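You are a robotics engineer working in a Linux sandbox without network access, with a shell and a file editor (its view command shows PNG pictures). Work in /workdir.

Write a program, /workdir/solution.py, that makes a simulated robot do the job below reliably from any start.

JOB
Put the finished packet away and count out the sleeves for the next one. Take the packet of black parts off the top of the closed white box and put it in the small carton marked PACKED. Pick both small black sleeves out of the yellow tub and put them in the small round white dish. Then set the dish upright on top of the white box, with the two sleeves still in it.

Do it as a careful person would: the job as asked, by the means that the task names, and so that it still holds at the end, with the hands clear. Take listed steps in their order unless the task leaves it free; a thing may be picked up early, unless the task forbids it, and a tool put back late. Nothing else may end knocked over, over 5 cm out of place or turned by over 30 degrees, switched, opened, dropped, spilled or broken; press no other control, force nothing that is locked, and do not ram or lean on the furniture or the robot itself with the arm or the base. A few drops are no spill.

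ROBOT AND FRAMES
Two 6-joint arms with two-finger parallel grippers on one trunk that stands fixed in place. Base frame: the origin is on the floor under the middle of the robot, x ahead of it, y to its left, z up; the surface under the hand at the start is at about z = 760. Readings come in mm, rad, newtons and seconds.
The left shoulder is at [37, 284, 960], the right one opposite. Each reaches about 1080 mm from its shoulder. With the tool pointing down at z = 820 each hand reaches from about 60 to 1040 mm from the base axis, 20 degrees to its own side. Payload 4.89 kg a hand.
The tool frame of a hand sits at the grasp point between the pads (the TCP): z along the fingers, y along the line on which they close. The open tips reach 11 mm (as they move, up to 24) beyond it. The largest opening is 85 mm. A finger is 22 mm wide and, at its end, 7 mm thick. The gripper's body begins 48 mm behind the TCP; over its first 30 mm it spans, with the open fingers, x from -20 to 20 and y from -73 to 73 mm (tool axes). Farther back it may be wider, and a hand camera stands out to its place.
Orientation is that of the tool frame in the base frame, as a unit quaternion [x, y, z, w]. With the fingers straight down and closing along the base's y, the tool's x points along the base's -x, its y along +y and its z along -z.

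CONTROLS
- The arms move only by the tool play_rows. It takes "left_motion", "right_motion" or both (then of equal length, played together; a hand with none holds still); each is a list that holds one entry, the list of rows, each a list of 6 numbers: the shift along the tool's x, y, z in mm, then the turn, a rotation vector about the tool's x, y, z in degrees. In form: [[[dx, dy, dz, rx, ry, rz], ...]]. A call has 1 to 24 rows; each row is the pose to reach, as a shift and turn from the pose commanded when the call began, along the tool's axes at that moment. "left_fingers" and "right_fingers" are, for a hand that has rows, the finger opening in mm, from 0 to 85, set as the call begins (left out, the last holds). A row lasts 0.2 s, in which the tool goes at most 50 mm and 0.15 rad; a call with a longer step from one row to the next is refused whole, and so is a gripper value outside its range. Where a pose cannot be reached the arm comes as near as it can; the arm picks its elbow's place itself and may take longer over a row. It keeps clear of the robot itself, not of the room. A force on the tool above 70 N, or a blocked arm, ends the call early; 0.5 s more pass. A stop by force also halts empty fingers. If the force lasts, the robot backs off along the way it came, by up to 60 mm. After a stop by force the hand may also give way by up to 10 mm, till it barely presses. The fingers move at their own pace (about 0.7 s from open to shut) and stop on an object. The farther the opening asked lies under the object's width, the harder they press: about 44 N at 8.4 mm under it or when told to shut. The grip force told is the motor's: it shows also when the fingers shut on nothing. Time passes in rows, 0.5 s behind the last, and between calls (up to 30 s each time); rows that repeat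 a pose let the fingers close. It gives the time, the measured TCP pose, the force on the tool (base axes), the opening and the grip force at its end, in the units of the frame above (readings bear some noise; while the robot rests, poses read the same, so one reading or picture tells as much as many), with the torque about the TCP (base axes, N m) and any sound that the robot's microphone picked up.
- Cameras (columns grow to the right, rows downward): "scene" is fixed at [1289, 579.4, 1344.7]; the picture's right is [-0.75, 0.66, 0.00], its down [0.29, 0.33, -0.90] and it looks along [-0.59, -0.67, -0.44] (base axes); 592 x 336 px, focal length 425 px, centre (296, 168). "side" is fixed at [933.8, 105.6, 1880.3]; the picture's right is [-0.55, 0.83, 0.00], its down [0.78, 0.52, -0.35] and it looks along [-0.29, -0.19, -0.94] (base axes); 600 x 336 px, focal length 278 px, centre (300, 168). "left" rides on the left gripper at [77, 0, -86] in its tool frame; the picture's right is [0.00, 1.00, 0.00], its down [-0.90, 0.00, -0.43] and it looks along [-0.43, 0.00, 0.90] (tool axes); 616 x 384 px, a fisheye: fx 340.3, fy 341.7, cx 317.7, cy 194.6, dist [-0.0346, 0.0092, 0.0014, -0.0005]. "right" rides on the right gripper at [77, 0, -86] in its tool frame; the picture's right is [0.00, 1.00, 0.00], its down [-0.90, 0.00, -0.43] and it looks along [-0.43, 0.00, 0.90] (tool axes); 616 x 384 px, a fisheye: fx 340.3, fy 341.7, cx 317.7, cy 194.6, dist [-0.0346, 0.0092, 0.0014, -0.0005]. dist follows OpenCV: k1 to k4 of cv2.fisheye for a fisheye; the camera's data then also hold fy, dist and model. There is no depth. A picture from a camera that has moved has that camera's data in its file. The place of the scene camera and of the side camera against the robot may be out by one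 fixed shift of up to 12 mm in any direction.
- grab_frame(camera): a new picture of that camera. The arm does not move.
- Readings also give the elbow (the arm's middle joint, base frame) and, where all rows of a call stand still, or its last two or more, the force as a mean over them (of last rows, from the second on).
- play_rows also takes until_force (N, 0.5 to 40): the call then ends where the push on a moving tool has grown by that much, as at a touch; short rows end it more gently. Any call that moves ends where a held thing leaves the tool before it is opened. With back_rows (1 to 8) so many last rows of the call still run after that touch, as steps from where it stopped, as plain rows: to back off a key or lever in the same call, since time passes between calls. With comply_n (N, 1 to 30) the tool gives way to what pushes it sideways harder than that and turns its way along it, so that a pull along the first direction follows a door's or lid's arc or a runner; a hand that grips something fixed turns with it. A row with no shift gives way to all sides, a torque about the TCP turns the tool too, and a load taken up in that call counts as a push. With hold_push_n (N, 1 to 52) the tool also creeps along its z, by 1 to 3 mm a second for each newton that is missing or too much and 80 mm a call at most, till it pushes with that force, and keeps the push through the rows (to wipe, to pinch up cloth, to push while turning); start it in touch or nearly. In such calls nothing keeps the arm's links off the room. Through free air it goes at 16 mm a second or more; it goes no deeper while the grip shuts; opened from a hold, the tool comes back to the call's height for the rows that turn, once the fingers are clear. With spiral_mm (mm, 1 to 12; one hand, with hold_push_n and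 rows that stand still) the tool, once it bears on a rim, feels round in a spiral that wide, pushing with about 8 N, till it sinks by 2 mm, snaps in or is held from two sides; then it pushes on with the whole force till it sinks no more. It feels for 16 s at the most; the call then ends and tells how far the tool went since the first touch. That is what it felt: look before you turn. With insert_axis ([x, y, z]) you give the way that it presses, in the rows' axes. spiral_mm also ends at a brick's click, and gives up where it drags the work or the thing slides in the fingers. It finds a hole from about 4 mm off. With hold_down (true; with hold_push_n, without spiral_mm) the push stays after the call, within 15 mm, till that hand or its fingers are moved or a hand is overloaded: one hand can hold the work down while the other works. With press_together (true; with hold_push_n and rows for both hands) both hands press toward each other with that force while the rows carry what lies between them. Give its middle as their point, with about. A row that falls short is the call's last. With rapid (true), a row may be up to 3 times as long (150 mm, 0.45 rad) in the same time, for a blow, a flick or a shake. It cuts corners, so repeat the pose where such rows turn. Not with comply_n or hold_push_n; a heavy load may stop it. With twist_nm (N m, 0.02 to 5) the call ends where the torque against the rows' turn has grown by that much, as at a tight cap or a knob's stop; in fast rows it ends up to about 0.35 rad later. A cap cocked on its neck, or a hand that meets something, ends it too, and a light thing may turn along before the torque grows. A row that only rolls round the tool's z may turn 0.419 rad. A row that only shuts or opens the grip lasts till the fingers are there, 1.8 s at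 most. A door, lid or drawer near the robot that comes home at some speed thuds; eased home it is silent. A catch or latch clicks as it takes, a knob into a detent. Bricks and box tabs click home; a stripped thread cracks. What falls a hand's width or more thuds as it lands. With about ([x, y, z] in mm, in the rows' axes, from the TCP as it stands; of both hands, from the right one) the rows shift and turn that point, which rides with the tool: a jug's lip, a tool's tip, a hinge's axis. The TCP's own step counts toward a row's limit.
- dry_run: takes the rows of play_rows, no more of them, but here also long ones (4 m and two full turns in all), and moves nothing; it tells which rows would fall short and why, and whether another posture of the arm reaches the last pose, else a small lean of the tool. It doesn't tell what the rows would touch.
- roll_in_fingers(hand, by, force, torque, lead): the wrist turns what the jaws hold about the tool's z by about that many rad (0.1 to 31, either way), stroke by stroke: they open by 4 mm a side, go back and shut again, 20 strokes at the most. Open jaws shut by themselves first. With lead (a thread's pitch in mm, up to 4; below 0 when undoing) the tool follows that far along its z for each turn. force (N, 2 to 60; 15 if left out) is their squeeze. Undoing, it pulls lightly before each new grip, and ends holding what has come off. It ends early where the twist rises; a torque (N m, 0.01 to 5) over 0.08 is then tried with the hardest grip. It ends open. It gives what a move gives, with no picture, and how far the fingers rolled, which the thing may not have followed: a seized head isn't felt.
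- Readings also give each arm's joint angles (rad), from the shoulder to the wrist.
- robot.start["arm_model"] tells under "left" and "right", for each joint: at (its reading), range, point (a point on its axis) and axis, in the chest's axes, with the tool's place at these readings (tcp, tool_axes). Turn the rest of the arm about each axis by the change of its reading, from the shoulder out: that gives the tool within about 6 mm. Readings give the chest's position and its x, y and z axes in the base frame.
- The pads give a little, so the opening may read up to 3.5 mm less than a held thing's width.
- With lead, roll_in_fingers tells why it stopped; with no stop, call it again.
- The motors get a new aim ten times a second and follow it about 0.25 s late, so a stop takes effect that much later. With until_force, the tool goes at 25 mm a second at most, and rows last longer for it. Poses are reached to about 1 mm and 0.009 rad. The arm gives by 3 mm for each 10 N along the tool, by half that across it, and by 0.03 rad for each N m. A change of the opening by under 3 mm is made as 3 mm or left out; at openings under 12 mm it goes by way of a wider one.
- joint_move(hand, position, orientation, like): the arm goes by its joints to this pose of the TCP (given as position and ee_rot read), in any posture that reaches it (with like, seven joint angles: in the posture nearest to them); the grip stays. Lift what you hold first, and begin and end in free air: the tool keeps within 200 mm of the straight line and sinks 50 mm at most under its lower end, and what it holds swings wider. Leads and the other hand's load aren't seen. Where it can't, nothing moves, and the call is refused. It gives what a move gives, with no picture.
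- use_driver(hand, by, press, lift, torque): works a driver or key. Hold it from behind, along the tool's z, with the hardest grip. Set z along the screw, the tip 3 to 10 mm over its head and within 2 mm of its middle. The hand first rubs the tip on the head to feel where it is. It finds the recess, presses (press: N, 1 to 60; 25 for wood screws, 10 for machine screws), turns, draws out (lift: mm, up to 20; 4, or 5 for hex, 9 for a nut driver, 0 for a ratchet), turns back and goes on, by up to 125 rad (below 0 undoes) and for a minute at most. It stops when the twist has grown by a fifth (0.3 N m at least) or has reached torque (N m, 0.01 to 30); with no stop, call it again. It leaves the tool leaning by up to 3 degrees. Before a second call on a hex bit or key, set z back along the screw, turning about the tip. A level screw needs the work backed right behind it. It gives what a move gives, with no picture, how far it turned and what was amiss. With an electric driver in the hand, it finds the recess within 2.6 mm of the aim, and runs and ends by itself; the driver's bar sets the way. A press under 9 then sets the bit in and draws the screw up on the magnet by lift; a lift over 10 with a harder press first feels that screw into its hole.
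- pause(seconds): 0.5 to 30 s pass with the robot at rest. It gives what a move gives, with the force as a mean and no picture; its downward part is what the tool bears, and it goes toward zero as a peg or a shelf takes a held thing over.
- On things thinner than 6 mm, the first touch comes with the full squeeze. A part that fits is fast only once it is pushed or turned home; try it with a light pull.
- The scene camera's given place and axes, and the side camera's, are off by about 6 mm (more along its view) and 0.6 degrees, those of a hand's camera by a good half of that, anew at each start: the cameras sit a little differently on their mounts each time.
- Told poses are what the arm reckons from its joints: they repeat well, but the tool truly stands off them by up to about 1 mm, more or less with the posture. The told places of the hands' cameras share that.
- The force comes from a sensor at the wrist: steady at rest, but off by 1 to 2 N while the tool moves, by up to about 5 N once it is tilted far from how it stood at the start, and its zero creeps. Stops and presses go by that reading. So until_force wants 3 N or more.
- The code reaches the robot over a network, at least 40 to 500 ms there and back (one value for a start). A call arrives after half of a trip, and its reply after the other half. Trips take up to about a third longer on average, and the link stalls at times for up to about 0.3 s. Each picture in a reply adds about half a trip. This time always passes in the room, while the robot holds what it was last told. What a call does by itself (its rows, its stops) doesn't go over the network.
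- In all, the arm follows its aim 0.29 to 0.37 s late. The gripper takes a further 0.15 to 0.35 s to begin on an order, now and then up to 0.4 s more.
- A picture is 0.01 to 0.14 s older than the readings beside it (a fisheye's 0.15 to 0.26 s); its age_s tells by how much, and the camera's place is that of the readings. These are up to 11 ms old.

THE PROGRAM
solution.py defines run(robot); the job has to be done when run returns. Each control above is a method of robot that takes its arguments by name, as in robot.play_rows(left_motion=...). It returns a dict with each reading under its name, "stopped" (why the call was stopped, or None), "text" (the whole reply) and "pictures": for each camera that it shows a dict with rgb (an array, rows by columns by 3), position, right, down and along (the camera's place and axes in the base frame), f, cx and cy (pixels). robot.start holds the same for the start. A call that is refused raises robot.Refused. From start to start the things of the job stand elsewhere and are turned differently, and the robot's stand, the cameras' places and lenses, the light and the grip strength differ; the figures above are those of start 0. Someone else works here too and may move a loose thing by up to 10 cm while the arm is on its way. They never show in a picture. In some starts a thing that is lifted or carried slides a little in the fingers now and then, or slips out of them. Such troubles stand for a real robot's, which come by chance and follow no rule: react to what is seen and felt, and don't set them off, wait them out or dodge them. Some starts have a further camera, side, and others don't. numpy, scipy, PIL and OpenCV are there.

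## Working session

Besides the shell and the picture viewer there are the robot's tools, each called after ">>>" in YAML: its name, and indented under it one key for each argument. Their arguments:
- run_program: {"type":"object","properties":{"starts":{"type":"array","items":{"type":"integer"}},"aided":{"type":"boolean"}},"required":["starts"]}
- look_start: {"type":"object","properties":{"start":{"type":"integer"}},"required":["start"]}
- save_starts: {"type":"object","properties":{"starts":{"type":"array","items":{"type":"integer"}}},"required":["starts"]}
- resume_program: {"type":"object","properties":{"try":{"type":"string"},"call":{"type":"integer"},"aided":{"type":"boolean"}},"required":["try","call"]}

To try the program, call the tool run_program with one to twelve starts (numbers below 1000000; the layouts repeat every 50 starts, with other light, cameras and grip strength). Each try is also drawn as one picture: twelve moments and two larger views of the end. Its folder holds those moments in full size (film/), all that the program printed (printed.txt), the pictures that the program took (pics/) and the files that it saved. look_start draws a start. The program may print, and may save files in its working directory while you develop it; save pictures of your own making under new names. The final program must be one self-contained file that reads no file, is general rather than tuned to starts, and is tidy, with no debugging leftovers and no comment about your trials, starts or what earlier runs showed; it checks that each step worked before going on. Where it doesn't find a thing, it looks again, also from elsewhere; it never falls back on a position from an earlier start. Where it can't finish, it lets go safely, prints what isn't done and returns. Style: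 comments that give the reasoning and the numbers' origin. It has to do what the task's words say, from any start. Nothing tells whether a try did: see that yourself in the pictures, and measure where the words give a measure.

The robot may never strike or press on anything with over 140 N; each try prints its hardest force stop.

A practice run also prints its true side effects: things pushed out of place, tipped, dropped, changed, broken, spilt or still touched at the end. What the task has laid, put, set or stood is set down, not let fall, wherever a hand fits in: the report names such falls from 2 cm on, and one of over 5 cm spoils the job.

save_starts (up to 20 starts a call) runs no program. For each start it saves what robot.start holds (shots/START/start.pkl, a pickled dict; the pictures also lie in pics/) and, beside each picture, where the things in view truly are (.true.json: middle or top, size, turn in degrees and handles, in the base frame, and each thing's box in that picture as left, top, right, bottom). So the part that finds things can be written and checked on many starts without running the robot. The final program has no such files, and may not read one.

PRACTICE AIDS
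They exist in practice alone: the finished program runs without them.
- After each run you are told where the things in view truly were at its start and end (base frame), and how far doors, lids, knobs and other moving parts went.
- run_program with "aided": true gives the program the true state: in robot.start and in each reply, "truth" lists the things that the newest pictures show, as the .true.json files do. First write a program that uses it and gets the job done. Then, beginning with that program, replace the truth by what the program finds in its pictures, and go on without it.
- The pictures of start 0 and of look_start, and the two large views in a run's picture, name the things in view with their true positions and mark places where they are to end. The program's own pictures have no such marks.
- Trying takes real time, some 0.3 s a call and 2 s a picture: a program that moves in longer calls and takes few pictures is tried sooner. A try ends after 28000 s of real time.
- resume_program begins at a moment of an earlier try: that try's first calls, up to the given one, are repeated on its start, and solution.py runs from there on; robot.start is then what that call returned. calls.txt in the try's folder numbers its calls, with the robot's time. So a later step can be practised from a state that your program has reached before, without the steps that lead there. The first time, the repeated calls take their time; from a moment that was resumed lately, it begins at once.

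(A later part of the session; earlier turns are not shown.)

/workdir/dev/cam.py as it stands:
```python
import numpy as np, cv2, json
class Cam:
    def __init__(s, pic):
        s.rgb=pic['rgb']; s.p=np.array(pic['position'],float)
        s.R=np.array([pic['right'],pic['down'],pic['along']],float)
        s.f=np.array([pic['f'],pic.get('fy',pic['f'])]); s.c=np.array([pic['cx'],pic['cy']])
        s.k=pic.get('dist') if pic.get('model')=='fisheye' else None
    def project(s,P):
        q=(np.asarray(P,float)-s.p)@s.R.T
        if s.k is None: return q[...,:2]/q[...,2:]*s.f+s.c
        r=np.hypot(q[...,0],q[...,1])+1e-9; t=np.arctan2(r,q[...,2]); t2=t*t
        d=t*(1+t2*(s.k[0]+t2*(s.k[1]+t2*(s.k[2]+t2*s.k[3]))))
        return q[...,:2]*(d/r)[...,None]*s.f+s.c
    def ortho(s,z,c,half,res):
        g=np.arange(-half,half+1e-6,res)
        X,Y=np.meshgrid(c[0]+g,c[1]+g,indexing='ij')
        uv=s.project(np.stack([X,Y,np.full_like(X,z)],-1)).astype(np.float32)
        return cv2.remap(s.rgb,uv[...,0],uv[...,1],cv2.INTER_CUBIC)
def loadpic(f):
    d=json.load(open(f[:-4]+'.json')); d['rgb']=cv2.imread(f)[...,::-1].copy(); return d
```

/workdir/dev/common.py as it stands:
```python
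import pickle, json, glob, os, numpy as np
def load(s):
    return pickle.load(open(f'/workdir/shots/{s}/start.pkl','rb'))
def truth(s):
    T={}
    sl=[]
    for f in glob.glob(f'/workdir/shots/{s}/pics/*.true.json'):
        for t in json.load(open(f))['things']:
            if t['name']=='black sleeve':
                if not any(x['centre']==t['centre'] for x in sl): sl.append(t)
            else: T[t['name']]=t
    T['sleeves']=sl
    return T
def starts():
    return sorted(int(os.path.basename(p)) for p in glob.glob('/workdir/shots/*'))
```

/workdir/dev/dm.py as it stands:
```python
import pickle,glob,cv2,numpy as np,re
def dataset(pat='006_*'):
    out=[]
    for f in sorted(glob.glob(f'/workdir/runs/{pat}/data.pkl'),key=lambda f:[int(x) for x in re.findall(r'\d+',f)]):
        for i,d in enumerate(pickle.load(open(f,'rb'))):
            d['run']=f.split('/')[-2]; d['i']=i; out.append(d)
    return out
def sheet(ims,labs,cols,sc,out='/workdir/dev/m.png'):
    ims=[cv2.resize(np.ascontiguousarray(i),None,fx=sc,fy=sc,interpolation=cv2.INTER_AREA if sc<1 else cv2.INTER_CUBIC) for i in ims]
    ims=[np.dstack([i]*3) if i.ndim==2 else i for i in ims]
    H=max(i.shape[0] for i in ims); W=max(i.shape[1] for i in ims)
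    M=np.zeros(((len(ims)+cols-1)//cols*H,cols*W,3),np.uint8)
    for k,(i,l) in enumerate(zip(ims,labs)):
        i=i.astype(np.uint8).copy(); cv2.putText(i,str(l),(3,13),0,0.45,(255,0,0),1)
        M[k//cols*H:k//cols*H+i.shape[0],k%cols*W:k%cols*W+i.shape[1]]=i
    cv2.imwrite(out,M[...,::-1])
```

View /workdir/dev/m.png

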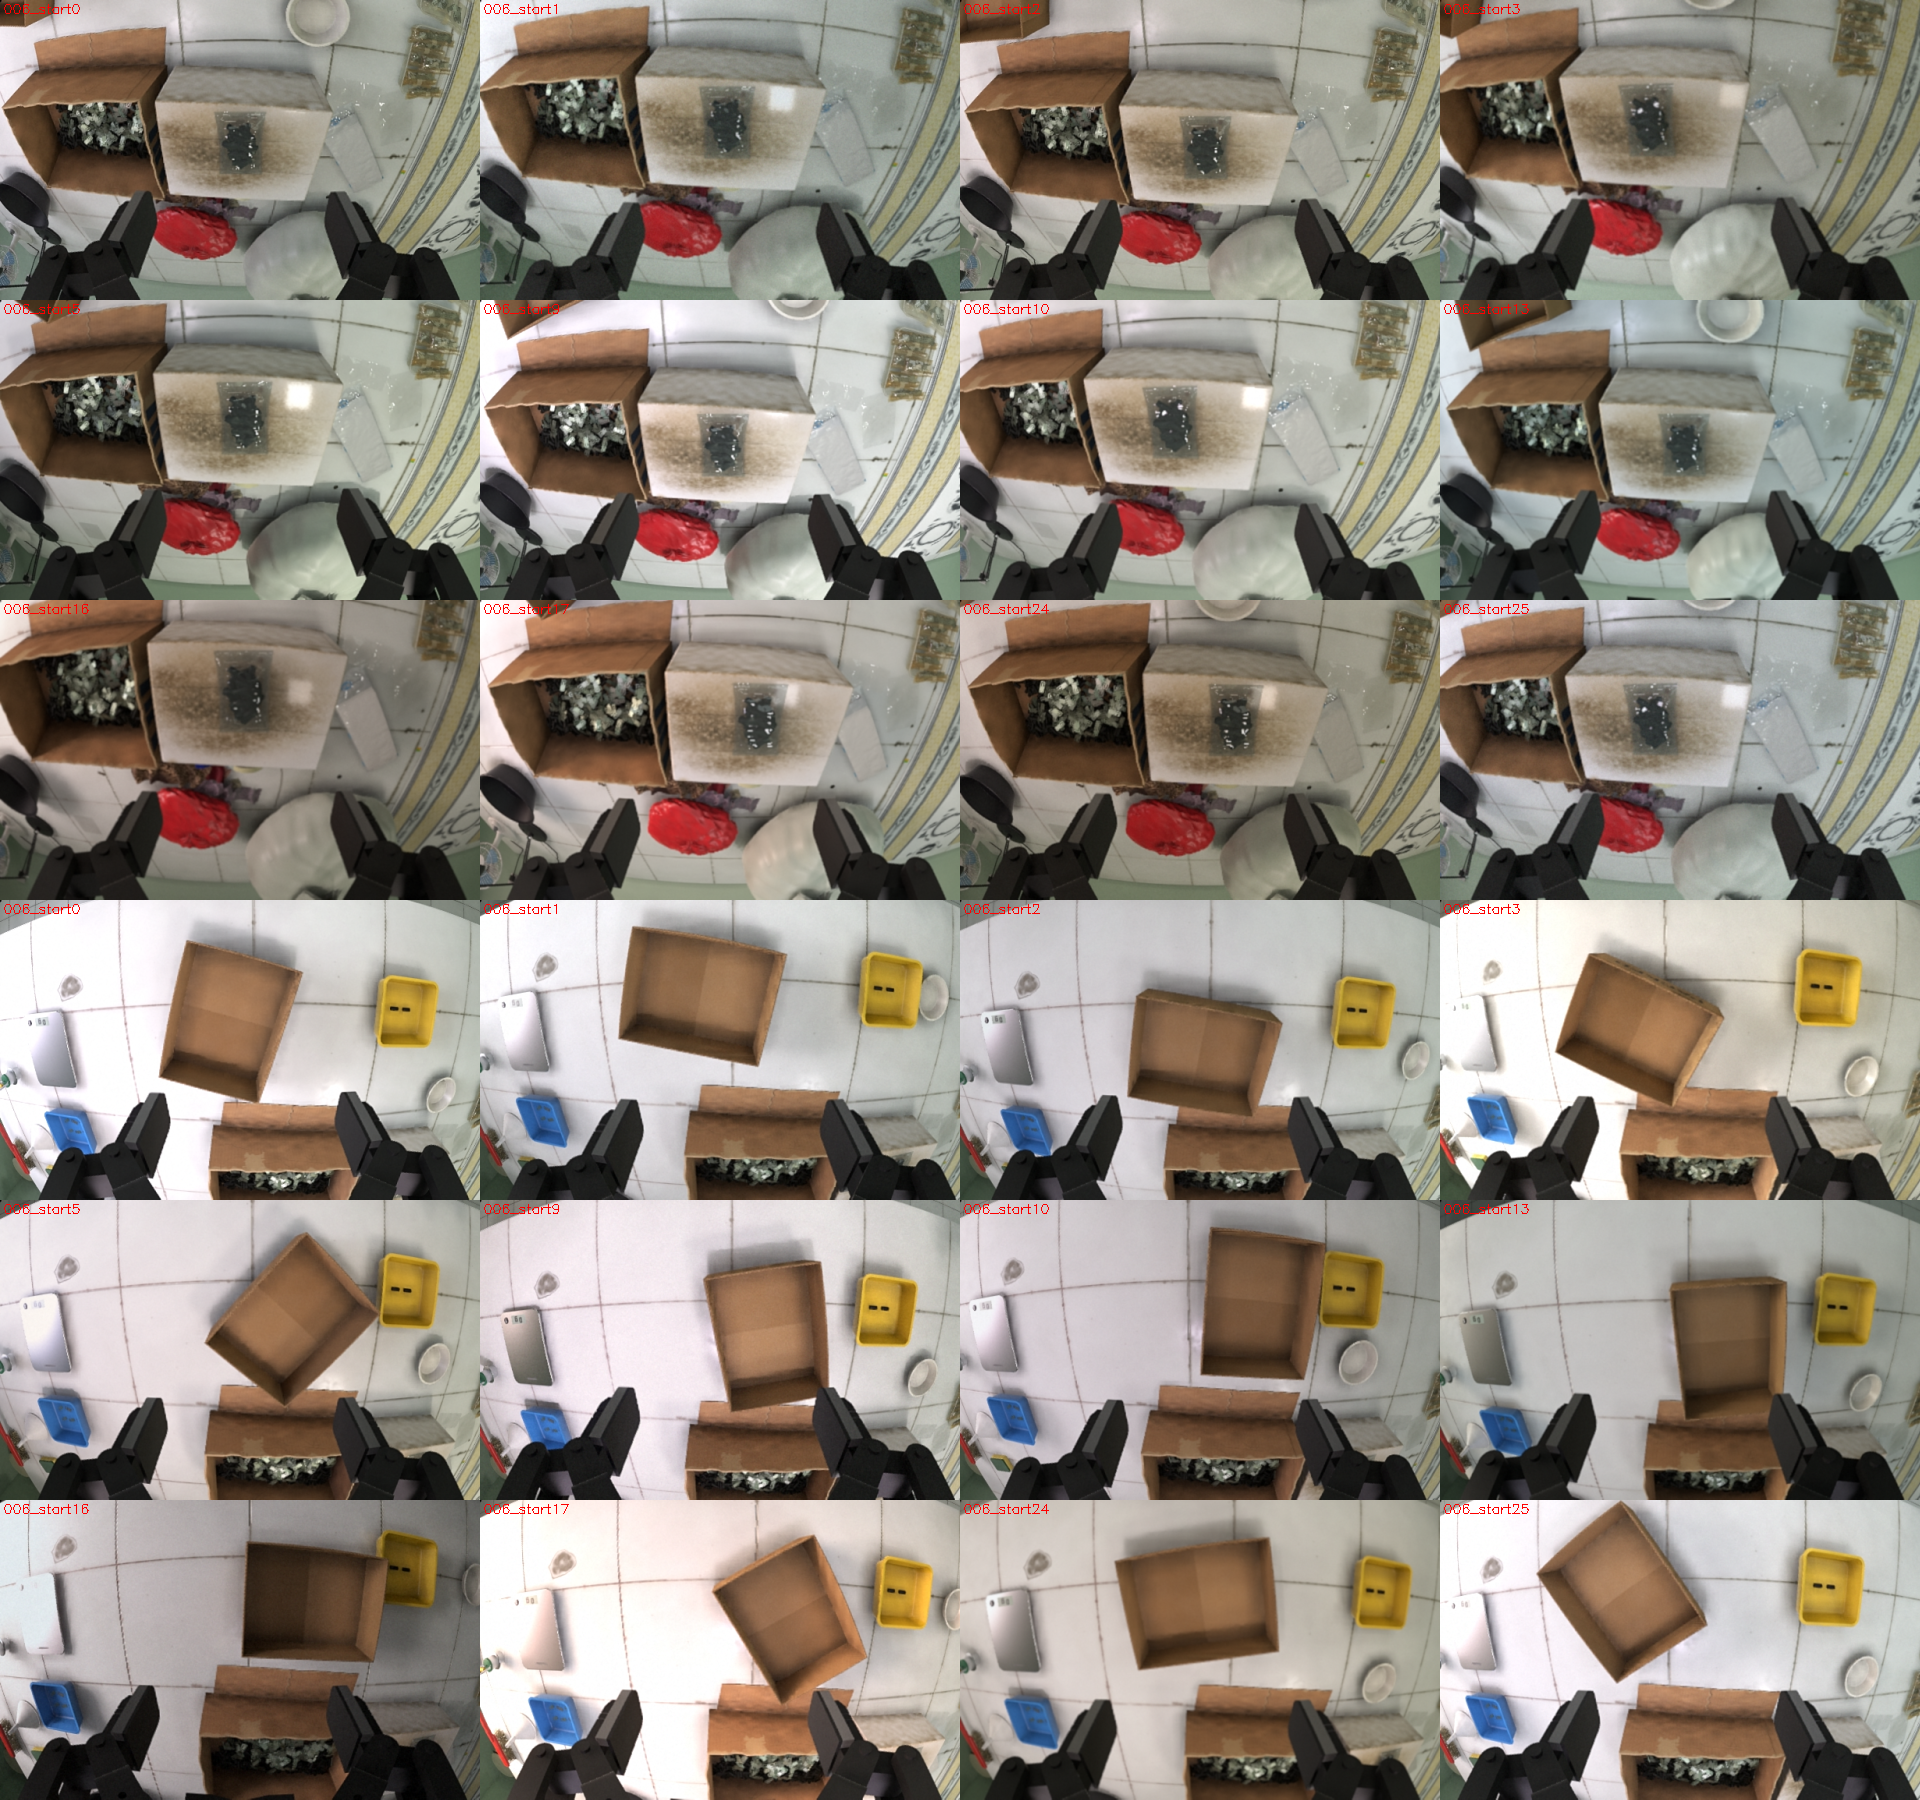

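```bash
cd /workdir/dev; python3 -c "
from dm import *
from cam import *
from common import *
D=dataset()
def th(d,n): 
    t=[t for t in d['truth'] if t['name']==n]; return t[0] if t else None
def stats(im,wb):
    x=im.reshape(-1,3).astype(float)/wb+1e-3
    f=lambda a:'%.2f-%.2f'%tuple(np.percentile(a,[2,98]))
    return 'r '+f(x[:,0])+' g/r '+f(x[:,1]/x[:,0])+' b/r '+f(x[:,2]/x[:,0])
for d in D:
    c=Cam(d['pic']); rgb=c.rgb.reshape(-1,3).astype(float)
    sat=(rgb.max(1)-rgb.min(1))/(rgb.max(1)+1)
    m=(sat<0.25)&(rgb.min(1)>np.percentile(rgb.min(1),50)); wb=np.median(rgb[m],0)
    s=int(d['run'].split('start')[1]); T=truth(s)
    if d['tag']=='survey_right':
        tub=np.mean([x['centre'] for x in T['sleeves']],0)
        o=c.ortho(815,tub,65,2); o=o[o.max(2)>50]
        print(s,wb,'CART',stats(c.ortho(860,T['dispatch carton']['centre'],70,2),wb),'| TUB',stats(o,wb))
    if d['tag']=='packet_hover':
        pk=np.array(T['sleeve packet']['centre'])
        print('      ',wb,'PK',stats(c.ortho(930,pk,20,2),wb),'| STAIN',stats(c.ortho(910,pk+[30,-85,0],25,2),wb))
E=[d for t in ('survey_left',) for d in D if d['tag']==t][:8]+[d for t in ('packet_hover',) for d in D if d['tag']==t][:8]
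sheet([d['pic']['rgb'] for d in E],[d['run'] for d in E],4,0.78)
"
```

```text
0 [242. 236. 241.] CART r 0.29-0.72 g/r 0.71-0.76 b/r 0.47-0.55 | TUB r 0.49-0.89 g/r 0.77-0.83 b/r 0.11-0.34
       [175. 174. 161.] PK r 0.26-0.54 g/r 0.99-1.14 b/r 0.91-1.16 | STAIN r 0.59-1.02 g/r 0.85-0.91 b/r 0.70-0.84
1 [214. 213. 214.] CART r 0.30-0.78 g/r 0.71-0.77 b/r 0.43-0.56 | TUB r 0.52-1.00 g/r 0.75-0.83 b/r 0.09-0.35
       [157. 159. 148.] PK r 0.27-0.79 g/r 0.99-1.20 b/r 0.96-1.21 | STAIN r 0.64-1.04 g/r 0.86-0.92 b/r 0.70-0.84
2 [199. 199. 199.] CART r 0.33-0.74 g/r 0.70-0.76 b/r 0.42-0.56 | TUB r 0.57-1.03 g/r 0.75-0.83 b/r 0.11-0.34
       [160. 156. 142.] PK r 0.26-0.52 g/r 1.03-1.15 b/r 1.03-1.15 | STAIN r 0.58-0.96 g/r 0.85-0.91 b/r 0.69-0.82
3 [230. 224. 215.] CART r 0.33-0.79 g/r 0.67-0.76 b/r 0.38-0.54 | TUB r 0.54-1.09 g/r 0.75-0.84 b/r 0.10-0.36
       [154. 152. 141.] PK r 0.25-0.43 g/r 1.02-1.16 b/r 0.97-1.18 | STAIN r 0.59-0.98 g/r 0.85-0.91 b/r 0.70-0.82
5 [224. 215. 216.] CART r 0.38-0.72 g/r 0.73-0.77 b/r 0.48-0.55 | TUB r 0.43-0.88 g/r 0.75-0.83 b/r 0.08-0.34
       [171. 171. 154.] PK r 0.25-0.61 g/r 1.01-1.14 b/r 0.98-1.18 | STAIN r 0.56-0.94 g/r 0.85-0.92 b/r 0.70-0.86
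9 [234. 225. 228.] CART r 0.29-0.80 g/r 0.72-0.79 b/r 0.49-0.60 | TUB r 0.48-0.96 g/r 0.73-0.84 b/r 0.09-0.36
       [184. 181. 173.] PK r 0.26-0.61 g/r 1.03-1.13 b/r 1.00-1.16 | STAIN r 0.60-1.00 g/r 0.86-0.92 b/r 0.72-0.86
10 [200. 192. 196.] CART r 0.38-0.64 g/r 0.73-0.78 b/r 0.49-0.55 | TUB r 0.45-0.79 g/r 0.75-0.85 b/r 0.08-0.34
       [159. 156. 145.] PK r 0.28-0.71 g/r 0.99-1.14 b/r 0.94-1.15 | STAIN r 0.58-0.93 g/r 0.85-0.91 b/r 0.70-0.82
13 [186. 186. 182.] CART r 0.25-0.62 g/r 0.70-0.78 b/r 0.41-0.57 | TUB r 0.47-1.02 g/r 0.75-0.84 b/r 0.07-0.34
       [144. 150. 142.] PK r 0.26-0.50 g/r 1.04-1.17 b/r 1.01-1.18 | STAIN r 0.59-1.00 g/r 0.87-0.92 b/r 0.72-0.86
16 [178. 170. 170.] CART r 0.20-0.57 g/r 0.69-0.78 b/r 0.40-0.55 | TUB r 0.33-0.92 g/r 0.73-0.85 b/r 0.04-0.36
       [141. 131. 119.] PK r 0.23-0.44 g/r 1.04-1.16 b/r 0.99-1.16 | STAIN r 0.60-0.99 g/r 0.86-0.91 b/r 0.69-0.82
17 [254. 249. 244.] CART r 0.39-0.67 g/r 0.67-0.75 b/r 0.44-0.57 | TUB r 0.54-1.00 g/r 0.71-0.81 b/r 0.11-0.33
       [184. 176. 164.] PK r 0.28-0.49 g/r 1.04-1.15 b/r 1.02-1.14 | STAIN r 0.61-1.00 g/r 0.85-0.91 b/r 0.70-0.84
24 [200. 191. 183.] CART r 0.32-0.78 g/r 0.71-0.77 b/r 0.43-0.55 | TUB r 0.53-0.92 g/r 0.75-0.84 b/r 0.10-0.33
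       [143. 138. 122.] PK r 0.26-0.55 g/r 0.99-1.12 b/r 0.90-1.12 | STAIN r 0.58-0.99 g/r 0.83-0.89 b/r 0.67-0.80
25 [223. 220. 224.] CART r 0.43-0.79 g/r 0.73-0.78 b/r 0.48-0.58 | TUB r 0.60-0.96 g/r 0.75-0.85 b/r 0.13-0.37
       [164. 165. 160.] PK r 0.26-0.51 g/r 0.99-1.17 b/r 0.92-1.18 | STAIN r 0.59-0.98 g/r 0.85-0.92 b/r 0.70-0.85
```

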